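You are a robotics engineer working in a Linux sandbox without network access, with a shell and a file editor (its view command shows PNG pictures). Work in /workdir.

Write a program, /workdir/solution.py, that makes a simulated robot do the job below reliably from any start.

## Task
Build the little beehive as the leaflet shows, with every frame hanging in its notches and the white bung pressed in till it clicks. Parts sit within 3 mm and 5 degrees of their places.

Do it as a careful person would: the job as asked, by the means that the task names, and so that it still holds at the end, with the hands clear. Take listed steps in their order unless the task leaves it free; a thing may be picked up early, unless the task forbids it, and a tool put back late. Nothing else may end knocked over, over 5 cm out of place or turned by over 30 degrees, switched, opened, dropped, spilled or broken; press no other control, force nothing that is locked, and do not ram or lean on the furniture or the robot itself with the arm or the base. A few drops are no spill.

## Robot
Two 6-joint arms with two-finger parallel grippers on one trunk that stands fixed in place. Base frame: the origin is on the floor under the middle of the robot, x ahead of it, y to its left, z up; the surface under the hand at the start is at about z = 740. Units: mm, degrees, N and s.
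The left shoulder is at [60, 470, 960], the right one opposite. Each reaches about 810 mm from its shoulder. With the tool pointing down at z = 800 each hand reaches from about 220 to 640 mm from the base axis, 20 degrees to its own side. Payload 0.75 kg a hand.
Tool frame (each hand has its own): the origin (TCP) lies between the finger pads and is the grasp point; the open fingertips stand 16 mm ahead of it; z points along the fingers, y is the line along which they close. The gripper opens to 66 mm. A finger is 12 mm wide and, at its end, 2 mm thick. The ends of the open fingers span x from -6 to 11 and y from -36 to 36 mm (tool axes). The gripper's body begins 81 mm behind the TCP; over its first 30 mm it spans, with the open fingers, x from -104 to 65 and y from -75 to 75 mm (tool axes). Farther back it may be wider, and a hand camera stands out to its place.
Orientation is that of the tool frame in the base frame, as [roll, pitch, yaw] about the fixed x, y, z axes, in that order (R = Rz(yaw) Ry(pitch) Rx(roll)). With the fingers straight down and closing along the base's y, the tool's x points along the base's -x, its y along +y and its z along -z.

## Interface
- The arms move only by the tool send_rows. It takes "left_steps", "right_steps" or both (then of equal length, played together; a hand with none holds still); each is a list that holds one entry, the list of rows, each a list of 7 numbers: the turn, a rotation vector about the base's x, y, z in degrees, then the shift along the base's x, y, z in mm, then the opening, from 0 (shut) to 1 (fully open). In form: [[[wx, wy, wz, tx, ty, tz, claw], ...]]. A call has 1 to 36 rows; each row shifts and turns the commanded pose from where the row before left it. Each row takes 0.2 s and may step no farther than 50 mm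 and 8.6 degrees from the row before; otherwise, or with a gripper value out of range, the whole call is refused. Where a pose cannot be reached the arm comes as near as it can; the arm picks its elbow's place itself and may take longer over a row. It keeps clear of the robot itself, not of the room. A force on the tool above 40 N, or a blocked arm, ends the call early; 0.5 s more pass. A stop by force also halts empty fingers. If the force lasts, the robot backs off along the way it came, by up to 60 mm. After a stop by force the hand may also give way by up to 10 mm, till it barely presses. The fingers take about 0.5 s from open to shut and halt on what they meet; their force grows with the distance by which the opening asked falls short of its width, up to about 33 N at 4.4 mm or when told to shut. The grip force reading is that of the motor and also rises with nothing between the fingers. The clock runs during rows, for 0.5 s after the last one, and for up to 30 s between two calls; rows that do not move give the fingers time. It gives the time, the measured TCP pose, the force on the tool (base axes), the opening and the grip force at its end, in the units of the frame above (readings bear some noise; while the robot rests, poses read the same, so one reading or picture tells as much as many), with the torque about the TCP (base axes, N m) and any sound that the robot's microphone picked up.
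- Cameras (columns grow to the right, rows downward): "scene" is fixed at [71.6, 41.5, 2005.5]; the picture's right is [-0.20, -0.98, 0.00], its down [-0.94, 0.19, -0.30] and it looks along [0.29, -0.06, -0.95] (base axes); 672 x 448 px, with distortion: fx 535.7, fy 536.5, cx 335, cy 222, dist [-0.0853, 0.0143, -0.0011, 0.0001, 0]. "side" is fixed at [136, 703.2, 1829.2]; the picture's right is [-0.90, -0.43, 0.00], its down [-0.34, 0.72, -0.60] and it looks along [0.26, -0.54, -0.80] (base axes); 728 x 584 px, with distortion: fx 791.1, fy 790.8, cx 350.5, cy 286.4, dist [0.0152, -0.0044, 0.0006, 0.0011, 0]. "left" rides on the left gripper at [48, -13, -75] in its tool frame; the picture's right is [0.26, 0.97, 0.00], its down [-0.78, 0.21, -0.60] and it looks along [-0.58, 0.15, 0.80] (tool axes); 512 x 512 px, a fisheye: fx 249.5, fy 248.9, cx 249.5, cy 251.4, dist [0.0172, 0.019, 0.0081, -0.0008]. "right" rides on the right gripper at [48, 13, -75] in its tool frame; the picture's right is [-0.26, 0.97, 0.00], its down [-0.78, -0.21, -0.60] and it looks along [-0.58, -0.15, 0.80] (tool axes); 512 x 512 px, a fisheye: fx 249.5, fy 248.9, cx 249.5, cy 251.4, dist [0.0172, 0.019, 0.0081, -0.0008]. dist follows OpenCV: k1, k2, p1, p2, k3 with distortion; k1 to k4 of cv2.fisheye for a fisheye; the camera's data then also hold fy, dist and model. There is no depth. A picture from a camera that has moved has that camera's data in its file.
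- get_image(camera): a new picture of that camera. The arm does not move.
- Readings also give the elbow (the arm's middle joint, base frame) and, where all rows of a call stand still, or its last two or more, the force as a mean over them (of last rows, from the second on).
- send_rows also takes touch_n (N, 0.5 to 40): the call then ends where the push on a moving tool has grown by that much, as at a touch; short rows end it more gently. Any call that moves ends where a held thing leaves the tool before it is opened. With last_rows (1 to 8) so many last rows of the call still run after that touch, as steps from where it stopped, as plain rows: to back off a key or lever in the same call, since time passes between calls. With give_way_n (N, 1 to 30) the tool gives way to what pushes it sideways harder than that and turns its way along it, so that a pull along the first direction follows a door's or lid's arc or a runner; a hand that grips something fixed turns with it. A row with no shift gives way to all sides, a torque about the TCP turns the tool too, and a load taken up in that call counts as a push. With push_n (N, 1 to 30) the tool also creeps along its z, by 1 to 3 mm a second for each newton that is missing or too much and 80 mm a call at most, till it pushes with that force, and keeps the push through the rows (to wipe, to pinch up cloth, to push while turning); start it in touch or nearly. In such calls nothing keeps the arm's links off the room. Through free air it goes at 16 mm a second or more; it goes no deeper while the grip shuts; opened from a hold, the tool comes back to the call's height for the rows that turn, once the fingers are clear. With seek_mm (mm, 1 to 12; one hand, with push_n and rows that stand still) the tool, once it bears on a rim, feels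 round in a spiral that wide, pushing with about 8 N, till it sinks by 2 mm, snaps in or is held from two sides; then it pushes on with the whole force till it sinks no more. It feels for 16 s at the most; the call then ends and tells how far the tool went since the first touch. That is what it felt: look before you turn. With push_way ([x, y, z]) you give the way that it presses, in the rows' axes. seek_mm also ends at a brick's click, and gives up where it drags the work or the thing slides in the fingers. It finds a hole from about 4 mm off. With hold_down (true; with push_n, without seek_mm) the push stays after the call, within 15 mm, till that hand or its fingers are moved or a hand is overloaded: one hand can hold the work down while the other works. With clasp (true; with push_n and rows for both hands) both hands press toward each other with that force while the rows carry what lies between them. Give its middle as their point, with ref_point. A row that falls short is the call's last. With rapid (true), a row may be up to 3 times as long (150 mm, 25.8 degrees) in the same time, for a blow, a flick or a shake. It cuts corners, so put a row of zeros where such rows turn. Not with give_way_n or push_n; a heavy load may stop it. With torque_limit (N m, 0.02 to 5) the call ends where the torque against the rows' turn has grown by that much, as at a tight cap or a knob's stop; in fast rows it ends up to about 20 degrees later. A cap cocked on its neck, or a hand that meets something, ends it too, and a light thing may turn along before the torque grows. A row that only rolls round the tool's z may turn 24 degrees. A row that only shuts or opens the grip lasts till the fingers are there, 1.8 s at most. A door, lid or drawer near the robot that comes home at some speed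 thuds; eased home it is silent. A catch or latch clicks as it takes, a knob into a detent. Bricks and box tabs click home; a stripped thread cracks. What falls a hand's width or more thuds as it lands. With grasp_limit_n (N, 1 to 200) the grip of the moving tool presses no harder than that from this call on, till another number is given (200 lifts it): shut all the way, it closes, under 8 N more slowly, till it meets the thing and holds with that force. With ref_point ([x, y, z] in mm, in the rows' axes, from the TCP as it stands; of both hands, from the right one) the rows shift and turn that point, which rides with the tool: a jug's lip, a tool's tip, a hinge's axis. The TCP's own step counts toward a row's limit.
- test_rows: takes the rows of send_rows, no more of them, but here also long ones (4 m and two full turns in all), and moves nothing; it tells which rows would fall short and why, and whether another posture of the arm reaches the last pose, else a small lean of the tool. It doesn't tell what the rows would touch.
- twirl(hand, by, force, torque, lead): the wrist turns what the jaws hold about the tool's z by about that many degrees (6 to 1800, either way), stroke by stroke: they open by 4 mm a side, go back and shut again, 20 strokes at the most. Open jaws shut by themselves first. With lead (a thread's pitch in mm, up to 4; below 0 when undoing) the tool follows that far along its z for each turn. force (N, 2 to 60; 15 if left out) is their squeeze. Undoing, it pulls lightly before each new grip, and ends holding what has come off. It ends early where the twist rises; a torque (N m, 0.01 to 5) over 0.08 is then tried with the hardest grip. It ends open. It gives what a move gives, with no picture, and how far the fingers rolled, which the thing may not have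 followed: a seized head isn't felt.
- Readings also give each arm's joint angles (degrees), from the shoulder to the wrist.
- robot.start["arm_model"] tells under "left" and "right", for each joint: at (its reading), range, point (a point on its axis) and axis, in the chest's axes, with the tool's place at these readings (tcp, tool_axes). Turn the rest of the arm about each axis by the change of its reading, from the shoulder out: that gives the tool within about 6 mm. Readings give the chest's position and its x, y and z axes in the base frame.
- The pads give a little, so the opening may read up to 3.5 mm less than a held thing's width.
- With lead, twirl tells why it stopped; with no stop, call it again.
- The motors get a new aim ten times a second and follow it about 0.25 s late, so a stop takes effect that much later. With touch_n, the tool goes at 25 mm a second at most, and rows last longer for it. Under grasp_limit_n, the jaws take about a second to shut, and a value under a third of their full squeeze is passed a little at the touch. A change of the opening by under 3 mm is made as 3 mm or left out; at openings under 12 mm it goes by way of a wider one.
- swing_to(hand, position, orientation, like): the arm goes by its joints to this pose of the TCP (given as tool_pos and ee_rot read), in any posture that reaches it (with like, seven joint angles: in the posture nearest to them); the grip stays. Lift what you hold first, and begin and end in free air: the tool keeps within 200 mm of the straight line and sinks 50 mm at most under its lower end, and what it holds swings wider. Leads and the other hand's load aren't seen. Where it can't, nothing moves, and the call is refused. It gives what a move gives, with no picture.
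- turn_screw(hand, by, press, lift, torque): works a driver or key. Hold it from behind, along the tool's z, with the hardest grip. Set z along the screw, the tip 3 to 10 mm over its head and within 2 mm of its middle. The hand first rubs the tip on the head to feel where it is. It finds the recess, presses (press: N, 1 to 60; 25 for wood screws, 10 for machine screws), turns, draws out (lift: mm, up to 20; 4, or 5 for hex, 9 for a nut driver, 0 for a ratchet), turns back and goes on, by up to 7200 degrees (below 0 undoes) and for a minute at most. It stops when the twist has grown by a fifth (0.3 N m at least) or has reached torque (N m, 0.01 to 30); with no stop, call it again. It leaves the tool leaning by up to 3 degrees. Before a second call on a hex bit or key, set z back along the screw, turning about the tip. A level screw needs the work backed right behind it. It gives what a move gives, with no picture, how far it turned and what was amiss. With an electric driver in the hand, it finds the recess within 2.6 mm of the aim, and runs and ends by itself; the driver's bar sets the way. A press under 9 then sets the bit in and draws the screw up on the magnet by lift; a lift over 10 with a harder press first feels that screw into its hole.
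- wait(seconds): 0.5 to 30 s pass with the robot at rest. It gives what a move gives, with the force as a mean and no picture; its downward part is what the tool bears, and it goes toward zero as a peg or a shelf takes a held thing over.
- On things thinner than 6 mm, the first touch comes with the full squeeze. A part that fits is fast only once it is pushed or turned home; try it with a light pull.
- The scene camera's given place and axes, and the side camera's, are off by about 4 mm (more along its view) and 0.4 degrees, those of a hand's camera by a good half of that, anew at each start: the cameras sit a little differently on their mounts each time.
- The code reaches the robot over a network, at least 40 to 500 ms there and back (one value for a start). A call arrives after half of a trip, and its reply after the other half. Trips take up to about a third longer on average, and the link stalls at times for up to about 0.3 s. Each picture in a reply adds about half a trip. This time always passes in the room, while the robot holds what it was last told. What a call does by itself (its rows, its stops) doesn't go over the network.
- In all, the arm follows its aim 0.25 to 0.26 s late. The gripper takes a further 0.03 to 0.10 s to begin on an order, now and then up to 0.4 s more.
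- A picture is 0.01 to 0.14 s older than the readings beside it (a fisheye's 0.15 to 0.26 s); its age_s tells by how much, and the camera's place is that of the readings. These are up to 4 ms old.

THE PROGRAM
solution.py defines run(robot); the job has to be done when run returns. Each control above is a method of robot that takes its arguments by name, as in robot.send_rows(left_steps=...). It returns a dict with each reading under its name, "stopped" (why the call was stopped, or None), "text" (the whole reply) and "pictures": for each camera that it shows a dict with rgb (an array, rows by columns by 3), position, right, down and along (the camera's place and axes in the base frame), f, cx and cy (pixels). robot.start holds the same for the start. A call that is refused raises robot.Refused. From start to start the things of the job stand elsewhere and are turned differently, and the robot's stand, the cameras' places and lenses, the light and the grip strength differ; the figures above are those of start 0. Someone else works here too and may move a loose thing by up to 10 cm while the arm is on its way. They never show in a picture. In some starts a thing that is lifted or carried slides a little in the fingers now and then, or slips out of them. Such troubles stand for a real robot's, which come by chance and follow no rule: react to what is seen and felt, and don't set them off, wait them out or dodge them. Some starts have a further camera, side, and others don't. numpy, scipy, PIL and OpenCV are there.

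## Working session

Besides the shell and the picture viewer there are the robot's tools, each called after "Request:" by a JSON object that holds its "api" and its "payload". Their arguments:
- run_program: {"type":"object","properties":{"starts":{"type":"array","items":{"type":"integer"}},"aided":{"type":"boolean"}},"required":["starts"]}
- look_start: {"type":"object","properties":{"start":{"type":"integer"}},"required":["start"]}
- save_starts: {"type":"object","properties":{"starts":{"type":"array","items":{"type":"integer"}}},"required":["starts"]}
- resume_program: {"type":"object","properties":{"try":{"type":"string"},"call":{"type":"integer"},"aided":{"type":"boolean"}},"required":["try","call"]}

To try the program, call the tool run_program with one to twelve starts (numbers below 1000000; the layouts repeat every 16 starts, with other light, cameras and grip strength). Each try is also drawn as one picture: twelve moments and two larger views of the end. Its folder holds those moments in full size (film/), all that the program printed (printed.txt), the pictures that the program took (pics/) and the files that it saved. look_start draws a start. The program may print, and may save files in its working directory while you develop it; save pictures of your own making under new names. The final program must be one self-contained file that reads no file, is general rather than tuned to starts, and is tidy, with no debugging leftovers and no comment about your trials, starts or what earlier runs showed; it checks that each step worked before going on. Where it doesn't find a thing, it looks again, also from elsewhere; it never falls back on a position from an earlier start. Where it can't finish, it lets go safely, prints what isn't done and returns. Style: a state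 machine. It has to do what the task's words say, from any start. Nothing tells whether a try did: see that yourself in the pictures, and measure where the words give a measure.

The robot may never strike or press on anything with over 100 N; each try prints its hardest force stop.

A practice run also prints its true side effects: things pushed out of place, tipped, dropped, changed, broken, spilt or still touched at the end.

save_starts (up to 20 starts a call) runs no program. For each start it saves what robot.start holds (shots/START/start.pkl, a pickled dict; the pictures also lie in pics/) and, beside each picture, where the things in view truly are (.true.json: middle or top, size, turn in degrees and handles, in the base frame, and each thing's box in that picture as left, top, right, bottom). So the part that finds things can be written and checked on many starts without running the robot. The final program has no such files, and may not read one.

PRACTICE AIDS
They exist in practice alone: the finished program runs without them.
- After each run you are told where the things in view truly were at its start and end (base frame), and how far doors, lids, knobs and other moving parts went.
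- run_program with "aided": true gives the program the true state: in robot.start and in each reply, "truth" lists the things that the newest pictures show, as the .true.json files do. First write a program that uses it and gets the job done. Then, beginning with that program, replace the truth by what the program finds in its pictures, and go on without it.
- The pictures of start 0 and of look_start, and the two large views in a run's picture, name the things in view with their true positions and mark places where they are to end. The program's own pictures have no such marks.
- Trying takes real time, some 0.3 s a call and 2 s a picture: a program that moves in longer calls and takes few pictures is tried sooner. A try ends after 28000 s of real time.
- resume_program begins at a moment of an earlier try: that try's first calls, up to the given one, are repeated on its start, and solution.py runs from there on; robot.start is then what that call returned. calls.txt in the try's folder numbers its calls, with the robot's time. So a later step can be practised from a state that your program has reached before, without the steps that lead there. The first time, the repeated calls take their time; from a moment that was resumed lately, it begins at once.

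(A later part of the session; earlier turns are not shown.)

View /workdir/runs/002_start1/pics/000_side.png

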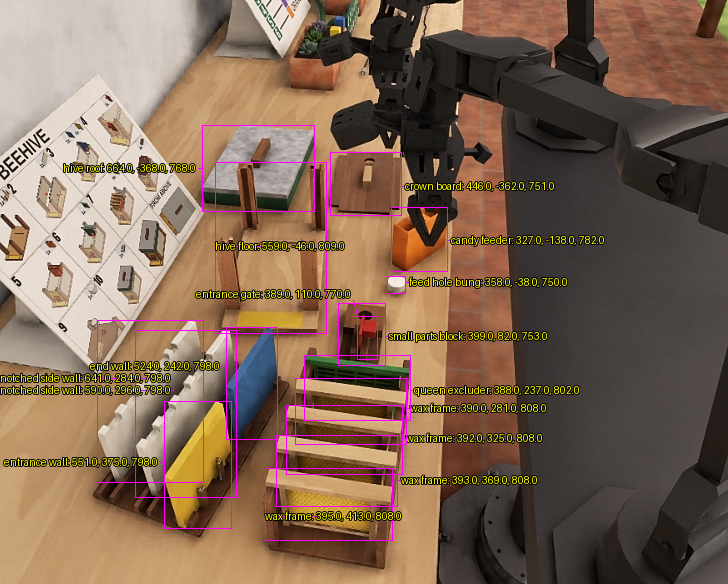

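```bash
cd /workdir && ls -R runs; python3 - <<'E'
import pickle,numpy as np
for s in (0,1,2):
    d=pickle.load(open(f'/workdir/shots/{s}/start.pkl','rb'))
    for h in ('left','right'):
        m=d['arm_model'][h]
        P=np.array(m['point']); print(s,h,m['at'],np.linalg.norm(np.diff(np.vstack([P,m['tcp']]),axis=0),axis=1).round(1))
        p=d['pictures'][h]; print({k:v for k,v in p.items() if k!='rgb'})
E
```

```text
runs:
002_start1

runs/002_start1:
pics

runs/002_start1/pics:
000_left.json
000_left.png
000_right.json
000_right.png
000_scene.json
000_scene.png
000_side.json
000_side.png
0 left [-41.66, 4.22, 0.0, 102.33, -0.04, 75.59, -41.68] [ 48.    0.  305.9 200.  100.  104.7  95.1]
{'position': array([ 284.7,  698.9, 1046.9]), 'right': array([-0.2569,  0.9663, -0.0164]), 'down': array([0.7913, 0.22  , 0.5706]), 'along': array([ 0.555 ,  0.1337, -0.8211]), 'f': 249.5, 'cx': 249.5, 'cy': 251.4, 'fy': 248.9, 'dist': array([ 0.0172,  0.019 ,  0.0081, -0.0008]), 'model': 'fisheye', 'age_s': 0.206}
0 right [52.25, 19.15, 0.0, 79.32, 0.07, 82.17, 52.14] [ 48.1   0.  305.9 200.  100.  104.8  95. ]
{'position': array([ 287. , -101.5, 1055.2]), 'right': array([ 0.2542,  0.9672, -0.009 ]), 'down': array([ 0.7799, -0.1995,  0.5933]), 'along': array([ 0.572 , -0.1578, -0.8049]), 'f': 249.5, 'cx': 249.5, 'cy': 251.4, 'fy': 248.9, 'dist': array([ 0.0172,  0.019 ,  0.0081, -0.0008]), 'model': 'fisheye', 'age_s': 0.208}
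1 left [50.66, 10.31, 0.0, 84.97, -0.07, 85.35, 50.58] [ 48.1   0.  305.8 200.  100.  104.7  95. ]
{'position': array([ 272. ,  139.7, 1092.6]), 'right': array([-0.2552,  0.9669,  0.0094]), 'down': array([0.7789, 0.1998, 0.5944]), 'along': array([ 0.5728,  0.1591, -0.8041]), 'f': 249.5, 'cx': 249.5, 'cy': 251.4, 'fy': 248.9, 'dist': array([ 0.0172,  0.019 ,  0.0081, -0.0008]), 'model': 'fisheye', 'age_s': 0.225}
1 right [44.2, 21.56, 0.0, 75.62, -0.05, 83.46, 44.11] [ 48.    0.  305.9 199.9 100.  104.8  95. ]
{'position': array([ 343. , -135.5, 1055.2]), 'right': array([ 0.2549,  0.9669, -0.0107]), 'down': array([ 0.78  , -0.199 ,  0.5933]), 'along': array([ 0.5715, -0.1596, -0.8049]), 'f': 249.5, 'cx': 249.5, 'cy': 251.4, 'fy': 248.9, 'dist': array([ 0.0172,  0.019 ,  0.0081, -0.0008]), 'model': 'fisheye', 'age_s': 0.226}
2 left [51.82, 16.79, 0.0, 77.81, -0.02, 86.25, 51.78] [ 48.1   0.  305.8 200.  100.1 104.8  95. ]
{'position': array([ 285. ,  109.8, 1082. ]), 'right': array([-0.2548,  0.9669,  0.0143]), 'down': array([0.7802, 0.1969, 0.5936]), 'along': array([ 0.5712,  0.1624, -0.8046]), 'f': 249.5, 'cx': 249.5, 'cy': 251.4, 'fy': 248.9, 'dist': array([ 0.0172,  0.019 ,  0.0081, -0.0008]), 'model': 'fisheye', 'age_s': 0.235}
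2 right [50.29, 8.03, 0.0, 80.13, 0.06, 92.67, 50.21] [ 48.    0.  305.8 200.1  99.9 104.8  94.9]
{'position': array([ 266.8, -150.5, 1134. ]), 'right': array([ 0.2564,  0.9665, -0.0112]), 'down': array([ 0.7806, -0.2002,  0.5921]), 'along': array([ 0.57  , -0.1605, -0.8058]), 'f': 249.5, 'cx': 249.5, 'cy': 251.4, 'fy': 248.9, 'dist': array([ 0.0172,  0.019 ,  0.0081, -0.0008]), 'model': 'fisheye', 'age_s': 0.186}
```

```bash
cd /workdir && cat > dev/kin.py <<'E'
import numpy as np
from scipy.spatial.transform import Rotation as Rot
def rot(v):
    return Rot.from_rotvec(np.radians(np.asarray(v,float))).as_matrix()
def rotvec(R):
    return np.degrees(Rot.from_matrix(R).as_rotvec())
def rx(a): return rot([a,0,0])
def ry(a): return rot([0,a,0])
def rz(a): return rot([0,0,a])
def pose(R,p):
    T=np.eye(4);T[:3,:3]=R;T[:3,3]=p;return T
def inv(T):
    return pose(T[:3,:3].T,-T[:3,:3].T@T[:3,3])
SH={'left':np.array([60,470,960.]),'right':np.array([60,-470,960.])}
SG={'left':-1,'right':1}
def fk(h,q):
    s=SG[h]
    R=rz(s*q[0])@ry(q[1]); p=SH[h]+R@[60,0,300]
    R=R@ry(q[3]); p=p+R@[0,0,300]
    R=R@rz(s*q[4])@ry(q[5])@rz(s*q[6])
    return pose(R,p+R@[0,0,199.8])
def ik(h,T):
    s=SG[h]
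    w=T[:3,3]-199.8*T[:3,2]-SH[h]
    az=np.degrees(np.arctan2(w[1],w[0])); r=np.hypot(w[0],w[1]); d=np.linalg.norm(w)
    a=np.hypot(60,300);b=300;off=np.degrees(np.arctan2(60,300))
    c=(d*d-a*a-b*b)/(2*a*b)
    if abs(c)>1: return None
    e=np.arccos(c)
    q2=np.degrees(np.arctan2(r,w[2])-np.arctan2(b*np.sin(e),a+b*np.cos(e)))-off
    q4=np.degrees(e)+off
    M=(rz(az)@ry(q2+q4)).T@T[:3,:3]
    q6=np.degrees(np.arccos(np.clip(M[2,2],-1,1)))
    q5=np.degrees(np.arctan2(M[1,2],M[0,2])); q7=np.degrees(np.arctan2(M[2,1],-M[2,0]))
    return np.array([s*az,q2,0,q4,s*q5,q6,s*q7])
def read_pose(r,h):
    return pose(Rot.from_euler('xyz',r[h+'_ee_rot'],degrees=True).as_matrix(),r[h+'_tool_pos'])
E
cat > dev/t1.py <<'E'
import sys;sys.path.insert(0,'/workdir/dev')
from kin import *
import pickle,cv2
for s in range(3):
    d=pickle.load(open(f'/workdir/shots/{s}/start.pkl','rb'))
    for h in SH:
        T=read_pose(d,h);q=d['arm_model'][h]['at'];F=fk(h,q)
        print((F-T)[:3,3].round(2),rotvec(F[:3,:3]@T[:3,:3].T).round(2),(ik(h,T)-q).round(2))
        p=d['pictures'][h];C=pose(np.c_[p['right'],p['down'],p['along']],p['position']);print((inv(T)@C).round(4)[:3].tolist())
d=pickle.load(open(f'/workdir/shots/9/start.pkl','rb'))
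im=d['pictures']['side']['rgb'][50:360,20:330,::-1]
cv2.imwrite('/workdir/dev/a.png',cv2.resize(im,None,fx=4,fy=4,interpolation=cv2.INTER_CUBIC))
E
python3 dev/t1.py
```

```text
[-0.02  0.54  0.06] [ 0.01  0.02 -0.05] [ 0.05 -0.07  0.    0.1   0.02 -0.04  0.1 ]
[[0.2563, -0.7751, -0.5777, 47.8405], [0.9666, 0.2055, 0.1533, -13.1533], [-0.0, -0.5977, 0.8018, -75.6951]]
[ 0.15  0.63 -0.16] [0.04 0.05 0.1 ] [-0.01 -0.12  0.    0.16 -0.06 -0.03  0.1 ]
[[-0.2543, -0.7757, -0.5776, 48.4245], [0.9672, -0.2047, -0.1508, 12.8453], [-0.0012, -0.597, 0.8022, -75.0787]]
[ 0.22 -0.26 -0.28] [0.03 0.05 0.02] [ 0.01 -0.11  0.    0.09 -0.02 -0.04 -0.01]
[[0.2569, -0.7754, -0.5767, 47.7688], [0.9665, 0.2064, 0.1531, -13.6272], [0.0004, -0.5967, 0.8025, -75.1727]]
[ 0.05  0.49 -0.12] [0.02 0.03 0.09] [-0.03 -0.08  0.    0.11 -0.03 -0.03  0.07]
[[-0.255, -0.7758, -0.5771, 48.4252], [0.9669, -0.2042, -0.1526, 12.7444], [0.0005, -0.597, 0.8023, -75.1778]]
[ 0.44 -0.36 -0.16] [-0.02  0.01 -0.04] [ 0.02 -0.11  0.    0.13 -0.02 -0.01  0.06]
[[0.2549, -0.775, -0.5782, 47.3597], [0.967, 0.2042, 0.1526, -13.6779], [-0.0003, -0.5979, 0.8015, -75.5623]]
[ 0.39  0.42 -0.27] [0.   0.08 0.08] [ 0.03 -0.15  0.    0.15 -0.06 -0.05  0.11]
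[[-0.2565, -0.7754, -0.577, 47.7544], [0.9665, -0.2065, -0.1521, 12.6161], [-0.0012, -0.5968, 0.8024, -74.9223]]
```

View /workdir/dev/a.png

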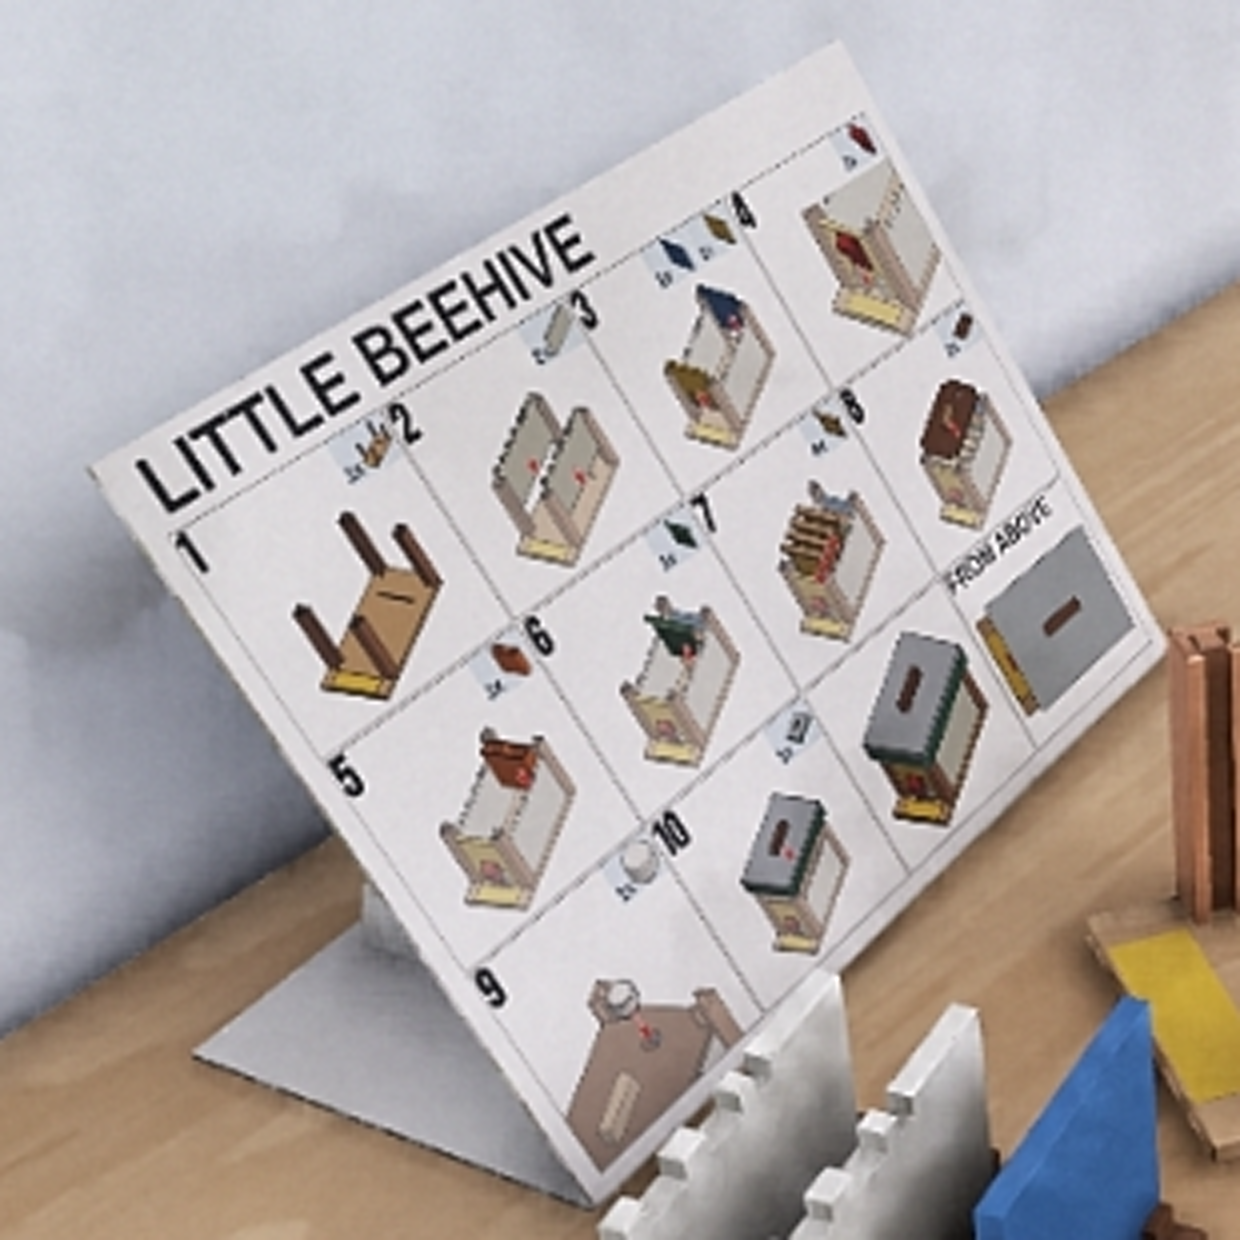

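Request:
{"api": "save_starts", "payload": {"starts": [16,17,18,19,20,21,22,23,24,25,26,27,28,29,30,31]}}

```text
shots/16: start.pkl, pics/000_scene.true.json, pics/000_right.true.json, pics/000_left.true.json, pics/000_side.true.json
shots/17: start.pkl, pics/000_scene.true.json, pics/000_right.true.json, pics/000_left.true.json, pics/000_side.true.json
shots/18: start.pkl, pics/000_scene.true.json, pics/000_right.true.json, pics/000_left.true.json, pics/000_side.true.json
shots/19: start.pkl, pics/000_scene.true.json, pics/000_right.true.json, pics/000_left.true.json, pics/000_side.true.json
shots/20: start.pkl, pics/000_scene.true.json, pics/000_right.true.json, pics/000_left.true.json, pics/000_side.true.json
shots/21: start.pkl, pics/000_scene.true.json, pics/000_right.true.json, pics/000_left.true.json, pics/000_side.true.json
shots/22: start.pkl, pics/000_scene.true.json, pics/000_right.true.json, pics/000_left.true.json, pics/000_side.true.json
shots/23: start.pkl, pics/000_scene.true.json, pics/000_right.true.json, pics/000_left.true.json, pics/000_side.true.json
shots/24: start.pkl, pics/000_scene.true.json, pics/000_right.true.json, pics/000_left.true.json, pics/000_side.true.json
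shots/25: start.pkl, pics/000_scene.true.json, pics/000_right.true.json, pics/000_left.true.json, pics/000_side.true.json
shots/26: start.pkl, pics/000_scene.true.json, pics/000_right.true.json, pics/000_left.true.json, pics/000_side.true.json
shots/27: start.pkl, pics/000_scene.true.json, pics/000_right.true.json, pics/000_left.true.json, pics/000_side.true.json
shots/28: start.pkl, pics/000_scene.true.json, pics/000_right.true.json, pics/000_left.true.json, pics/000_side.true.json
shots/29: start.pkl, pics/000_scene.true.json, pics/000_right.true.json, pics/000_left.true.json, pics/000_side.true.json
shots/30: start.pkl, pics/000_scene.true.json, pics/000_right.true.json, pics/000_left.true.json, pics/000_side.true.json
shots/31: start.pkl, pics/000_scene.true.json, pics/000_right.true.json, pics/000_left.true.json, pics/000_side.true.json
```

```bash
cd /workdir && python3 - <<'E'
import json,pickle
for s in range(16):
    o=[]
    for k in (s,s+16):
        t=json.load(open(f'shots/{k}/pics/000_scene.true.json'))['things']
        d=pickle.load(open(f'shots/{k}/start.pkl','rb'))
        o.append((t[0]['centre'],t[0]['yaw'],t[3]['centre'],d['pictures']['scene']['position'].tolist(),d['pictures']['scene']['f'],d['pictures']['left']['f']))
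    print(s,*o)
E
cat > dev/mot0.py <<'E'
import pickle,time
class Arm:
    def __init__(s,robot,h):
        s.robot=robot;s.h=h;s.cmd=read_pose(robot.start,h);s.claw=1.0;s.r=robot.start
    def go(s,T,claw=None,v=30,w=6,hold=2,**kw):
        if claw is not None: s.claw=claw
        d=T[:3,3]-s.cmd[:3,3];rv=rotvec(T[:3,:3]@s.cmd[:3,:3].T)
        n=int(max(1,np.ceil(np.linalg.norm(d)/v),np.ceil(np.linalg.norm(rv)/w)))
        rows=[[*(rv/n),*(d/n),s.claw]]*n+[[0,0,0,0,0,0,s.claw]]*hold
        rows=[[float(x) for x in r] for r in rows]
        for i in range(0,len(rows),36):
            t=time.time()
            s.r=s.robot.send_rows(**{s.h+'_steps':[rows[i:i+36]]},**kw)
        s.cmd=T.copy();M=read_pose(s.r,s.h)
        print(s.h,'t',s.r['time'],'real %.1f'%(time.time()-t),'to',T[:3,3].round(0),'err',(M-T)[:3,3].round(1),rotvec(M[:3,:3]@T[:3,:3].T).round(1),'F',s.r[s.h+'_contact_force'],s.r[s.h+'_gripper_width'],s.r['stopped'],list(s.r['pictures']), 'dq',None if ik(s.h,T) is None else (np.array(s.r[s.h+'_joint angles'])-ik(s.h,T)).round(1))
        return s.r
def down(yaw,p,tilt=0,roll=0):
    return pose(rz(yaw)@ry(180-tilt)@rx(roll),p)
N=[0]
def snap(robot,c):
    t=time.time()
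    r=robot.get_image(camera=c);pickle.dump(r,open(f'snap{N[0]:03d}_{c}.pkl','wb'));N[0]+=1
    print('snap',N[0]-1,c,'real %.1f'%(time.time()-t),r.get('time'))
    return r
E
cat > dev/e1.py <<'E'
def run(robot):
    L=Arm(robot,'left');R=Arm(robot,'right')
    print(robot.start.get('truth'))
    r=R.go(down(30,[450,-100,1000]));print(r['text']);print(r.keys())
    r=snap(robot,'right');print(r['text']);print(r.keys())
    R.go(R.cmd);R.go(R.cmd)
    R.go(down(20,[590,-50,960],30));snap(robot,'right')
    R.go(down(20,[630,-30,940],45));snap(robot,'right')
    R.go(down(20,[640,-100,900],40));snap(robot,'right')
    R.go(down(20,[560,-100,960],20))
    for yaw,p,t in ((30,[489,-54,905],0),(0,[450,-170,905],0),(90,[540,-170,905],0),(60,[500,-130,905],0),(90,[480,-260,880],20),(90,[470,20,910],30),(0,[380,-50,900],10),(38,[325,-167,860],0),(90,[312,-400,810],0),(0,[300,-430,810],0),(0,[470,-430,860],0),(0,[370,-430,800],20),(0,[350,-350,1000],0)):
        c=R.cmd.copy();c[2,3]=max(c[2,3],930);R.go(c)
        R.go(down(yaw,[p[0],p[1],max(p[2],930)],t));R.go(down(yaw,p,t));snap(robot,'right')
    for yaw,p,t in ((-68,[281,57,830],0),(0,[281,57,830],0),(-158,[281,57,830],0),(-85,[440,60,910],10),(-78,[350,200,890],0),(0,[350,260,890],0),(0,[450,340,890],0),(0,[520,280,890],0),(-90,[530,280,890],0),(-90,[330,450,860],10),(-20,[600,150,950],40),(0,[300,450,1000],0)):
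        c=L.cmd.copy();c[2,3]=max(c[2,3],930);L.go(c)
        L.go(down(yaw,[p[0],p[1],max(p[2],930)],t));L.go(down(yaw,p,t));snap(robot,'left')
    snap(robot,'scene');snap(robot,'side')
E
cat dev/kin.py dev/mot0.py dev/e1.py > solution.py
```

```text
0 ([544.0, -142.0, 809.0], -170.0, [527.0, 123.0, 798.0], [71.6, 41.5, 2005.5], 535.7, 249.5) ([544.0, -141.0, 809.0], -170.0, [527.0, 123.0, 798.0], [574.1, -42.9, 2277.8], 554.5, 249.5)
1 ([559.0, -46.0, 809.0], -83.0, [524.0, 242.0, 798.0], [403.2, 74.0, 1951.2], 390.1, 249.5) ([559.0, -46.0, 809.0], -83.0, [524.0, 242.0, 798.0], [189.0, -44.4, 1924.5], 496.9, 249.5)
2 ([566.0, -108.0, 809.0], -90.0, [495.0, 150.0, 798.0], [593.1, -190.4, 2327.6], 425.3, 249.5) ([566.0, -108.0, 809.0], -90.0, [495.0, 150.0, 798.0], [225.5, -256.4, 1957.9], 479.6, 249.5)
3 ([489.0, -54.0, 809.0], -85.0, [479.0, 213.0, 798.0], [130.6, -48.0, 1884.1], 526.1, 249.5) ([489.0, -54.0, 809.0], -86.0, [479.0, 213.0, 798.0], [204.9, -324.0, 1869.8], 431.6, 249.5)
4 ([453.0, -60.0, 809.0], -96.0, [492.0, 214.0, 798.0], [217.1, 193.1, 1891.0], 422.9, 249.5) ([453.0, -60.0, 809.0], -96.0, [492.0, 214.0, 798.0], [708.1, -53.1, 1895.3], 511.5, 249.5)
5 ([540.0, -48.0, 809.0], 2.0, [500.0, 183.0, 798.0], [210.4, -234.5, 1974.8], 472.3, 249.5) ([540.0, -48.0, 809.0], 2.0, [500.0, 183.0, 798.0], [197.7, -171.5, 1976.6], 492.8, 249.5)
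6 ([529.0, -8.0, 809.0], -120.0, [556.0, 265.0, 798.0], [-26.6, -315.5, 2178.0], 554.5, 249.5) ([529.0, -8.0, 809.0], -120.0, [556.0, 265.0, 798.0], [233.0, -43.5, 1923.0], 539.3, 249.5)
7 ([595.0, -111.0, 809.0], -165.0, [592.0, 145.0, 798.0], [272.9, -232.5, 2061.8], 518.0, 249.5) ([595.0, -111.0, 809.0], -165.0, [592.0, 145.0, 798.0], [158.1, 82.7, 2273.4], 554.5, 249.5)
8 ([538.0, -3.0, 809.0], -90.0, [527.0, 276.0, 798.0], [-12.4, 236.9, 2208.2], 554.5, 249.5) ([538.0, -3.0, 809.0], -90.0, [527.0, 275.0, 798.0], [596.4, -150.7, 2289.6], 456.9, 249.5)
9 ([537.0, -11.0, 809.0], -123.0, [540.0, 239.0, 798.0], [212.1, 5.0, 1897.4], 481.1, 249.5) ([537.0, -11.0, 809.0], -123.0, [540.0, 239.0, 798.0], [317.0, -352.7, 1857.3], 430.5, 249.5)
10 ([565.0, 0.0, 809.0], -112.0, [559.0, 258.0, 798.0], [238.2, 82.1, 1935.5], 474.9, 249.5) ([565.0, 0.0, 809.0], -112.0, [559.0, 258.0, 798.0], [262.7, 57.6, 1942.8], 489.1, 249.5)
11 ([539.0, -76.0, 809.0], -88.0, [515.0, 180.0, 798.0], [586.2, -33.5, 1923.7], 500.6, 249.5) ([539.0, -76.0, 809.0], -88.0, [515.0, 180.0, 798.0], [129.4, -256.8, 1874.5], 489.4, 249.5)
12 ([563.0, -114.0, 809.0], -95.0, [547.0, 158.0, 798.0], [599.7, -123.9, 1906.9], 373.6, 249.5) ([563.0, -114.0, 809.0], -95.0, [547.0, 158.0, 798.0], [688.6, -70.2, 1888.0], 532.3, 249.5)
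13 ([477.0, -13.0, 809.0], -87.0, [498.0, 282.0, 798.0], [207.5, -120.8, 1941.0], 481.9, 249.5) ([477.0, -13.0, 809.0], -87.0, [498.0, 282.0, 798.0], [360.8, -106.3, 1961.1], 398.8, 249.5)
14 ([567.0, -21.0, 809.0], 88.0, [536.0, 267.0, 798.0], [312.7, -89.5, 1929.0], 487.3, 249.5) ([567.0, -21.0, 809.0], 88.0, [536.0, 267.0, 798.0], [47.8, -315.0, 2198.6], 554.5, 249.5)
15 ([537.0, -51.0, 809.0], -3.0, [515.0, 263.0, 798.0], [256.7, -265.2, 1927.1], 484.7, 249.5) ([537.0, -52.0, 809.0], -3.0, [515.0, 263.0, 798.0], [438.4, 93.2, 2317.3], 503.6, 249.5)
```

Request:
{"api": "run_program", "payload": {"starts": [3], "aided": true}}

```text
start 3: the program ran to its end; ended at 187 s after 113 calls; force stops 0; side effects: none; picture: runs/004_start3/film.png
truly, at the start (base frame, mm): hive floor middle [489.0, -54.0, 809.0], turned -85.0 degrees; notched side wall middle [531.0, 281.0, 798.0], turned -90.0 degrees; notched side wall middle [583.0, 281.0, 798.0], turned -90.0 degrees; end wall middle [479.0, 213.0, 798.0], turned -90.0 degrees; entrance wall middle [475.0, 349.0, 798.0], turned -90.0 degrees; wax frame middle [331.0, 352.0, 808.0], turned -78.0 degrees; wax frame middle [341.0, 309.0, 808.0], turned -78.0 degrees; wax frame middle [350.0, 267.0, 808.0], turned -78.0 degrees; wax frame middle [360.0, 224.0, 808.0], turned -78.0 degrees; queen excluder middle [369.0, 181.0, 802.0], turned -78.0 degrees; candy feeder middle [325.0, -167.0, 782.0], turned 128.0 degrees; entrance gate middle [281.0, 57.0, 770.0], turned -68.0 degrees; crown board middle [312.0, -415.0, 751.0], turned -80.0 degrees; hive roof middle [512.0, -428.0, 768.0], turned 90.0 degrees; feed hole bung middle [298.0, -258.0, 750.0], turned -82.0 degrees; frame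 cradle middle [350.0, 267.0, 791.0], turned -78.0 degrees
truly, at the end (base frame, mm): hive floor middle [489.0, -54.0, 809.0], turned -85.0 degrees; notched side wall middle [531.0, 281.0, 798.0], turned -90.0 degrees; notched side wall middle [583.0, 281.0, 798.0], turned -90.0 degrees; end wall middle [479.0, 213.0, 798.0], turned -90.0 degrees; entrance wall middle [475.0, 349.0, 798.0], turned -90.0 degrees; wax frame middle [331.0, 352.0, 808.0], turned -78.0 degrees; wax frame middle [341.0, 309.0, 808.0], turned -78.0 degrees; wax frame middle [350.0, 267.0, 808.0], turned -78.0 degrees; wax frame middle [360.0, 224.0, 808.0], turned -78.0 degrees; queen excluder middle [369.0, 181.0, 802.0], turned -78.0 degrees; candy feeder middle [325.0, -167.0, 782.0], turned 128.0 degrees; entrance gate middle [281.0, 57.0, 770.0], turned -68.0 degrees; crown board middle [312.0, -415.0, 751.0], turned -80.0 degrees; hive roof middle [512.0, -428.0, 768.0], turned 90.0 degrees; feed hole bung middle [298.0, -258.0, 750.0], turned -82.0 degrees; frame cradle middle [350.0, 267.0, 791.0], turned -78.0 degrees
eft real 0.9 None
left t 152.4 real 0.9 to [450. 340. 930.] err [ -6.5   3.8 -11.8] [-0.2  1.9  0. ] F [-2.4, 1.0, -6.1] 65.9 None [] dq [-0.6  0.7  0.   1.4  0.8 -0.3 -1. ]
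left t 154.4 real 1.3 to [520. 280. 930.] err [-2.8  3.7 -0.2] [-0.8  0.2  0. ] F [-13.7, 5.6, -2.9] 65.9 None [] dq [-0.5 -0.8  0.   1.4  0.8 -0.7 -0.8]
left t 156.0 real 0.8 to [520. 280. 890.] err [-1.   2.5  5.5] [-1.  -0.3 -0. ] F [3.4, -1.0, 3.3] 65.9 None [] dq [-0.5 -1.   0.   0.8  0.8 -0.3 -0.8]
snap 24 left real 0.8 None
left t 158.0 real 0.9 to [520. 280. 930.] err [ -4.8   3.2 -17.1] [-0.  2.  0.] F [-3.3, 1.0, -5.2] 65.9 None [] dq [-0.4  1.1  0.   1.6  0.8 -0.8 -0.6]
left t 162.1 real 2.1 to [530. 280. 930.] err [-3.8  1.6  0.1] [-0.5  2.1  0.4] F [-11.9, 5.0, -1.6] 65.9 None [] dq [-0.5  0.5  0.  -0.9  1.2  2.1 -0.3]
left t 163.7 real 1.0 to [530. 280. 890.] err [-1.1  0.5  5.6] [-0.8  1.4  0.4] F [3.5, -1.3, 2.8] 65.9 None [] dq [-0.5  0.3  0.  -1.6  1.2  2.2 -0.4]
snap 25 left real 0.9 None
left t 165.7 real 0.9 to [530. 280. 930.] err [ -4.9   2.3 -15.9] [0.2 3.7 0.3] F [-3.5, 1.4, -4.8] 65.9 None [] dq [-0.5  2.3  0.  -0.8  1.2  2.  -0.4]
left t 168.7 real 1.5 to [330. 450. 930.] err [0.4 1.6 1. ] [-0.4  2.3 -0.2] F [8.6, 0.1, -1.4] 65.9 None [] dq [-0.6  1.5  0.  -1.8  0.   2.6 -0.4]
left t 170.4 real 0.9 to [330. 450. 860.] err [0.  1.5 8.1] [-0.5  1.3 -0.3] F [2.1, -0.3, 4.8] 65.9 None [] dq [-0.6 -0.2  0.  -1.6 -0.2  3.3 -0.1]
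snap 26 left real 0.9 None
left t 172.7 real 1.1 to [330. 450. 930.] err [-5.5 -0.2 -3.1] [-0.8  3.  -0.2] F [-0.6, -0.2, -6.4] 65.9 None [] dq [-0.5  1.4  0.  -0.6  0.4  2.3 -0.5]
left t 176.7 real 2.1 to [600. 150. 950.] err [-3.6  2.6 -2.3] [-0.4  0.6 -0.6] F [-10.8, 8.8, -1.6] 65.9 None [] dq [-0.4 -0.6  0.   1.4  1.7 -0.7 -1.6]
left t 178.1 real 0.7 to [600. 150. 950.] err [-3.6  2.6 -2.3] [-0.4  0.6 -0.6] F [-11.5, 8.6, -1.9] 65.9 None [] dq [-0.4 -0.6  0.   1.4  1.7 -0.7 -1.6]
snap 27 left real 0.9 None
left t 179.9 real 0.8 to [600. 150. 950.] err [-3.6  2.6 -2.3] [-0.4  0.6 -0.6] F [-10.7, 8.3, -2.0] 65.9 None [] dq [-0.4 -0.6  0.   1.4  1.7 -0.7 -1.6]
left t 184.1 real 2.3 to [ 300.  450. 1000.] err [3.1 2.1 2.9] [-0.7  0.   0. ] F [8.0, -1.0, 2.0] 65.9 None [] dq [-1.1  0.5  0.  -1.1  0.7  0.5 -1.3]
left t 185.4 real 0.7 to [ 300.  450. 1000.] err [2.6 2.2 2.5] [-0.7  0.1  0. ] F [7.3, -0.9, 2.2] 65.9 None [] dq [-1.1  0.5  0.  -1.   0.7  0.5 -1.3]
snap 28 left real 0.9 None
snap 29 scene real 0.8 None
snap 30 side real 1.0 None
```

```bash
cd /workdir; ls runs/004_start3 runs/004_start3/pics | head -60; head -c 1200 runs/004_start3/printed.txt; echo; sed -n 2,75p runs/004_start3/printed.txt | cut -c1-420; head -5 runs/004_start3/calls.txt | cut -c1-300; df -h /workdir
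```

```text
runs/004_start3:
calls.txt
film
film.png
pics
printed.txt
snap000_right.pkl
snap001_right.pkl
snap002_right.pkl
snap003_right.pkl
snap004_right.pkl
snap005_right.pkl
snap006_right.pkl
snap007_right.pkl
snap008_right.pkl
snap009_right.pkl
snap010_right.pkl
snap011_right.pkl
snap012_right.pkl
snap013_right.pkl
snap014_right.pkl
snap015_right.pkl
snap016_right.pkl
snap017_left.pkl
snap018_left.pkl
snap019_left.pkl
snap020_left.pkl
snap021_left.pkl
snap022_left.pkl
snap023_left.pkl
snap024_left.pkl
snap025_left.pkl
snap026_left.pkl
snap027_left.pkl
snap028_left.pkl
snap029_scene.pkl
snap030_side.pkl
solution.py

runs/004_start3/pics:
000_left.json
000_left.png
000_right.json
000_right.png
000_scene.json
000_scene.png
000_side.json
000_side.png
002_right.json
002_right.png
007_right.json
007_right.png
009_right.json
009_right.png
012_right.json
012_right.png
018_right.json
018_right.png
023_right.json
023_right.png
[{'name': 'hive floor', 'centre': [489.0, -54.0, 809.0], 'size': [278.0, 148.0, 138.0], 'yaw': -85.0, 'tilt': 0, 'foot_top_z': [740.0, 878.0]}, {'name': 'notched side wall', 'centre': [531.0, 281.0, 798.0], 'size': [201.0, 10.0, 100.0], 'yaw': -90.0, 'tilt': 0, 'foot_top_z': [748.0, 848.0]}, {'name': 'notched side wall', 'centre': [583.0, 281.0, 798.0], 'size': [201.0, 10.0, 100.0], 'yaw': -90.0, 'tilt': 0, 'foot_top_z': [748.0, 848.0]}, {'name': 'end wall', 'centre': [479.0, 213.0, 798.0], 'size': [112.0, 10.0, 100.0], 'yaw': -90.0, 'tilt': 0, 'foot_top_z': [748.0, 848.0]}, {'name': 'entrance wall', 'centre': [475.0, 349.0, 798.0], 'size': [112.0, 18.0, 100.0], 'yaw': -90.0, 'tilt': 0, 'foot_top_z': [748.0, 848.0]}, {'name': 'wax frame', 'centre': [331.0, 352.0, 808.0], 'size': [18.0, 134.0, 85.0], 'yaw': -78.0, 'tilt': 0, 'foot_top_z': [766.0, 851.0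]}, {'name': 'wax frame', 'centre': [341.0, 309.0, 808.0], 'size': [18.0, 134.0, 85.0], 'yaw': -78.0, 'tilt': 0, 'foot_top_z': [766.0, 851.0]}, {'name': 'wax frame', 'centre': [350.0, 267.0, 808.0], 'size': [18.0, 134.0, 85.0], 'yaw': -78.0, 'tilt': 0, 'foot_top_z': [766.0, 851.0]}, {'name': 'wax frame', 'centre': [360.0, 224.0, 808.0]
right t 2.1 real 1.1 to [ 450. -100. 1000.] err [-2.9 -1.4  2.4] [ 0.5  0.6 -0.2] F [-12.3, -12.7, -5.6] 65.9 None [] dq [-0.2 -0.9  0.   1.1  0.8 -0.2  0.1]
time: 2.1
left_tool_pos: [318.0, 156.6, 1070.5]
left_ee_rot: [179.4, -0.6, 179.9]
left_contact_force: [-3.6, 3.2, -3.5]
left_mean force: [-3.21, 3.35, -3.15]
left_wrist_torque: [-0.08, -0.21, 0.0]
left_gripper_width: 65.9
left_gripper_force: 0.1
left_joint angles: [50.5, 9.8, 0.0, 75.5, 0.2, 95.6, 50.4]
left_elbow: [130.0, 384.9, 1246.1]
right_tool_pos: [447.1, -101.4, 1002.4]
right_ee_rot: [179.3, -0.3, -150.2]
right_contact_force: [-12.3, -12.7, -5.6]
right_mean force: [-12.1, -11.51, -5.33]
right_wrist_torque: [0.15, -0.15, -0.02]
right_gripper_width: 65.9
right_gripper_force: 0.0
right_joint angles: [43.3, 40.2, 0.0, 39.9, 0.8, 100.0, 13.6]
right_elbow: [234.1, -306.0, 1151.0]
right joints allow a turn about the tool's z of: [160.0, -180.0]
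chest position: [0.0, -0.1, 959.9]
chest axes: [[1.0, 0.0, 0.0], [0.0, 1.0, 0.0], [0.0, 0.0, 1.0]]
dict_keys(['stopped', 'text', 'time', 'left_tool_pos', 'left_ee_rot', 'left_contact_force', 'left_mean force', 'left_wrist_torque', 'left_gripper_width', 'left_gripper_force', 'left_joint angles', 'left_elbow', 'right_tool_pos', 'right_ee_rot', 'right_contact_force', 'right_mean force', 'right_wrist_torque', 'right_gripper_width', 'right_gripper_force', 'right_joint angles', 'right_elbow', "right joints allow a turn 
snap 0 right real 0.8 None
taken
dict_keys(['stopped', 'text', 'taken', 'truth', 'pictures'])
right t 3.9 real 0.7 to [ 450. -100. 1000.] err [-2.9 -1.4  2.4] [ 0.5  0.6 -0.2] F [-12.8, -12.5, -5.7] 65.9 None [] dq [-0.2 -0.8  0.   1.   0.8 -0.1  0.1]
right t 5.2 real 0.6 to [ 450. -100. 1000.] err [-2.9 -1.4  2.4] [ 0.5  0.6 -0.2] F [-13.5, -12.9, -6.4] 65.9 None [] dq [-0.2 -0.8  0.   1.   0.8 -0.1  0.1]
right t 7.7 real 1.4 to [590. -50. 960.] err [-4.8 -0.7 -3.3] [0.1 0.8 0.7] F [-8.9, -8.5, -1.0] 65.9 None [] dq None
snap 1 right real 0.7 None
right t 9.8 real 0.9 to [630. -30. 940.] err [ -2.2  -1.7 -13.7] [-0.6  1.3  0.5] F [-3.0, -4.6, -0.5] 65.9 None [] dq [-0.3 -0.1  0.   2.2  0.8 -1.  -0.7]
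snap 2 right real 0.7 None
right t 12.0 real 1.0 to [ 640. -100.  900.] err [ -7.5   0.  -29.9] [-0.8  2.2  0.4] F [14.2, 12.3, -3.0] 65.9 None [] dq [ 0.2  1.6  0.   1.9  0.6 -1.2 -0. ]
snap 3 right real 0.8 None
right t 14.4 real 1.0 to [ 560. -100.  960.] err [ -3.2  -0.5 -25.7] [-1.2  2.1 -0. ] F [-0.3, -0.7, -5.8] 65.9 None [] dq [ 0.   1.7  0.   1.2  0.4 -0.5  0. ]
right t 15.7 real 0.6 to [ 560. -100.  960.] err [ -3.2  -0.5 -25.6] [-1.2  2.1 -0. ] F [0.2, -0.7, -5.5] 65.9 None [] dq [ 0.   1.7  0.   1.2  0.4 -0.5  0. ]
right t 17.1 real 0.7 to [489. -54. 930.] err [ 24.  -18.1  11. ] [ 3.7 -6.4 -3.9] F [-7.4, -6.6, -1.0] 65.9 None [] dq None
right t 18.5 real 0.9 to [489. -54. 905.] err [ 21.9 -20.1 -13.3] [ 2.1 -4.8 -3.5] F [17.8, 16.2, 0.5] 65.9 None [] dq None
snap 4 right real 0.7 None
right t 20.3 real 0.8 to [489. -54. 930.] err [ 21.7 -20.3  -3.8] [ 2.8 -5.5 -3.7] F [-7.6, -6.7, -3.2] 65.9 None [] dq None
right t 22.5 real 1.1 to [ 450. -170.  930.] err [ 21.2 -16.8  -3.1] [-1.2 -6.  -3.2] F [11.2, 9.2, 0.2] 65.9 None [] dq [-1.2 -1.1  0.   2.8 -4.7 -5.5  3.2]
right t 23.9 real 0.9 to [ 450. -170.  905.] err [ 22.6 -16.6   9.3] [-0.3 -7.  -3.3] F [5.7, 4.2, 2.9] 65.9 None [] dq [-1.3 -2.4  0.   2.5 -4.8 -5.5  3.5]
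snap 5 right real 0.9 None
right t 25.7 real 0.8 to [ 450. -170.  930.] err [ 22.1 -17.2  -3.1] [-1.2 -6.1 -3.5] F [0.6, 1.3, -3.6] 65.9 None [] dq [-1.3 -1.1  0.   2.7 -4.8 -5.6  3.5]
right t 29.9 real 2.1 to [ 540. -170.  930.] err [ 21.9 -18.8  12.6] [ 7.8  1.3 -3.7] F [-4.4, -1.4, 0.7] 65.9 None [] dq [-5.4  0.4  0.  -2.8  7.5 -0.2 -1.1]
right t 31.2 real 0.9 to [ 540. -170.  905.] err [ 22.3 -19.2   5.7] [ 7.6  1.7 -3.8] F [7.9, 3.4, 2.5] 65.9 None [] dq [-5.4  0.7  0.  -2.   7.4 -0.7 -1.8]
snap 6 right real 0.8 None
right t 33.0 real 0.7 to [ 540. -170.  930.] err [ 22.  -19.5  10.7] [ 7.7  1.4 -3.4] F [-17.1, -8.1, -3.8] 65.9 None [] dq [-5.4  0.4  0.  -2.4  7.4 -0.4 -1.4]
right t 35.2 real 1.1 to [ 500. -130.  930.] err [ 22.3 -21.   -7.9] [ 5.6 -1.2 -3.8] F [16.6, 10.9, 1.0] 65.9 None [] dq [-4.5 -2.7  0.   6.8  3.9 -8.3 -1.1]
right t 36.6 real 0.9 to [ 500. -130.  905.] err [ 23.1 -21.1  -0.6] [ 6.  -1.7 -4. ] F [11.5, 8.6, 0.9] 65.9 None [] dq [-4.5 -3.1  0.   6.1  3.9 -7.8 -1.2]
snap 7 right real 0.8 None
right t 38.4 real 0.7 to [ 500. -130.  930.] err [ 19.  -21.4 -14.3] [ 5.4 -0.9 -3.8] F [0.3, -1.0, -6.0] 65.9 None [] dq [-4.3 -3.   0.   8.5  3.9 -9.3 -1. ]
right t 40.8 real 1.2 to [ 480. -260.  930.] err [ 23.6 -19.8  -1.9] [ 7.5  3.8 -3.8] F [10.6, 2.0, -2.2] 65.9 None [] dq [-6.3  4.1  0.  -3.9  8.5  3.6 -4.5]
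right t 42.4 real 1.0 to [ 480. -260.  880.] err [ 24.5 -19.6  15.5] [ 8.1  2.  -3.4] F [1.7, -0.1, 3.8] 65.9 None [] dq [-6.4  2.   0.  -4.1  8.8  4.7 -5.6]
snap 8 right real 0.8 None
right t 44.3 real 0.8 to [ 480. -260.  930.] err [ 20.7 -20.1  -5.7] [ 7.6  4.5 -3.8] F [-0.1, 0.3, -6.4] 65.9 None [] dq [-6.4  4.3  0.  -3.3  8.8  3.6 -4.7]
right t 47.6 real 1.7 to [470.  20. 930.] err [ 26.2 -21.3  11.1] [ 7.3  2.7 -3. ] F [-14.1, -12.2, -2.8] 65.9 None [] dq [-5.2 -2.1  0.   4.7  9.2 -3.5 -5.2]
right t 49.0 real 0.9 to [470.  20. 910.] err [ 26.4 -18.7  14.5] [ 7.7  2.6 -3.1] F [2.0, 2.4, 2.9] 65.9 None [] dq [-5.1 -1.8  0.   3.6  9.6 -3.  -5.3]
snap 9 right real 0.8 None
right t 50.8 real 0.7 to [470.  20. 930.] err [ 24.7 -19.6   2.6] [ 7.2  3.4 -3.1] F [-11.2, -8.4, -3.2] 65.9 None [] dq [-5.1 -1.4  0.   4.9  9.6 -3.8 -5.2]
right t 55.2 real 2.2 to [380. -50. 930.] err [ 23.5 -21.7   4.4] [-0.5 -7.  -3.5] F [-4.4, -6.8, -3.5] 65.9 None [] dq [-1.1 -2.9  0.   5.1 -7.  -5.   4.9]
right t 56.5 real 0.9 to [380. -50. 900.] err [ 23.8 -19.3  17.8] [ 0.6 -7.7 -3.7] F [0.9, 2.0, 4.1] 65.9 None [] dq [-1.  -3.9  0.   4.6 -7.3 -4.5  5.7]
snap 10 right real 0.8 None
right t 58.4 real 0.7 to [380. -50. 930.] err [ 22.5 -22.   -0.1] [-1.1 -6.9 -3.6] F [-2.0, -3.4, -3.9] 65.9 None [] dq [-0.9 -2.5  0.   5.4 -7.2 -5.   5.3]
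right t 61.0 real 1.3 to [ 325. -167.  930.] err [ 23.7 -19.6   5.1] [ 4.1 -5.1 -3.7] F [6.4, 7.7, 0.0] 65.9 None [] dq [-3.9 -3.7  0.   4.5 -1.  -7.1  0.1]
right t 62.7 real 1.1 to [ 325. -167.  860.] err [ 23.8 -18.8  20.8] [ 5.4 -6.1 -3.6] F [0.9, 0.7, 4.0] 65.9 None [] dq [-3.9 -6.   0.   4.9 -1.  -7.   0.3]
snap 11 right real 0.7 None
right t 64.9 real 0.9 to [ 325. -167.  930.] err [ 21.7 -21.1   2.9] [ 3.6 -4.6 -3.7] F [-1.2, -0.5, -6.8] 65.9 None [] dq [-3.9 -3.6  0.   4.8 -1.  -6.9  0.1]
right t 67.9 real 1.5 to [ 312. -400.  930.] err [ 23.7 -20.9  12.4] [ 7.9  1.6 -3.7] F [6.8, -0.1, -1.4] 65.9 None [] dq [-11.1   2.9   0.   -5.1   8.7   3.3 -11. ]
right t 69.9 real 1.1 to [ 312. -400.  810.] err [ 26.4 -19.7  17.5] [ 8.1  0.5 -3.7] F [1.5, -1.0, 4.3] 65.9 None [] dq [-10.9  -0.1   0.   -4.7  12.4   5.  -16.7]
snap 12 right real 0.7 None
right t 72.2 real 1.0 to [ 312. -400.  930.] err [ 20.7 -16.6   9.8] [ 8.   2.4 -3.7] F [0.5, -0.1, -6.2] 65.9 None [] dq [-10.3   3.1   0.   -4.8   8.9   3.4 -10.4]
right t 76.4 real 2.0 to [ 300. -430.  930.] err [ 25.6 -18.9  13.8] [ 0.4 -7.  -3.6] F [8.1, -0.2, 0.5] 65.9 None [] dq [-4.6 -1.3  0.  -1.4 -0.5 -4.2 -0.9]
1 2.1 s send_rows
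2 2.4 s get_image
3 3.9 s send_rows
4 5.2 s send_rows
5 7.7 s send_rows
Filesystem      Size  Used Avail Use% Mounted on
/dev/vda        252G  1.6G   80G   2% /
```

```bash
cd /workdir && cat > dev/sm.py <<'E'
import sys,glob,pickle,cv2,numpy as np
# sm.py run scale cols idx...
run=glob.glob('/workdir/runs/%03d_*'%int(sys.argv[1]))[0];sc=float(sys.argv[2]);cols=int(sys.argv[3])
ims=[]
for i in sys.argv[4:]:
    f=glob.glob(f'{run}/snap{int(i):03d}_*')[0];r=pickle.load(open(f,'rb'))
    im=list(r['pictures'].values())[0]['rgb'][:,:,::-1]
    im=cv2.resize(im,(int(512*sc),int(512*sc)),interpolation=cv2.INTER_CUBIC);cv2.putText(im,i,(5,25),0,.8,(0,255,255),2);ims.append(im)
while len(ims)%cols: ims.append(ims[0]*0)
cv2.imwrite('/workdir/dev/a.png',np.vstack([np.hstack(ims[i:i+cols]) for i in range(0,len(ims),cols)]))
E
python3 dev/sm.py 4 1 3 1 2 3 4 5 6 7 8 9; cp dev/a.png dev/b.png; python3 dev/sm.py 4 1 3 17 18 19 21 22 23 24 25 26
```

```text
(no output)
```

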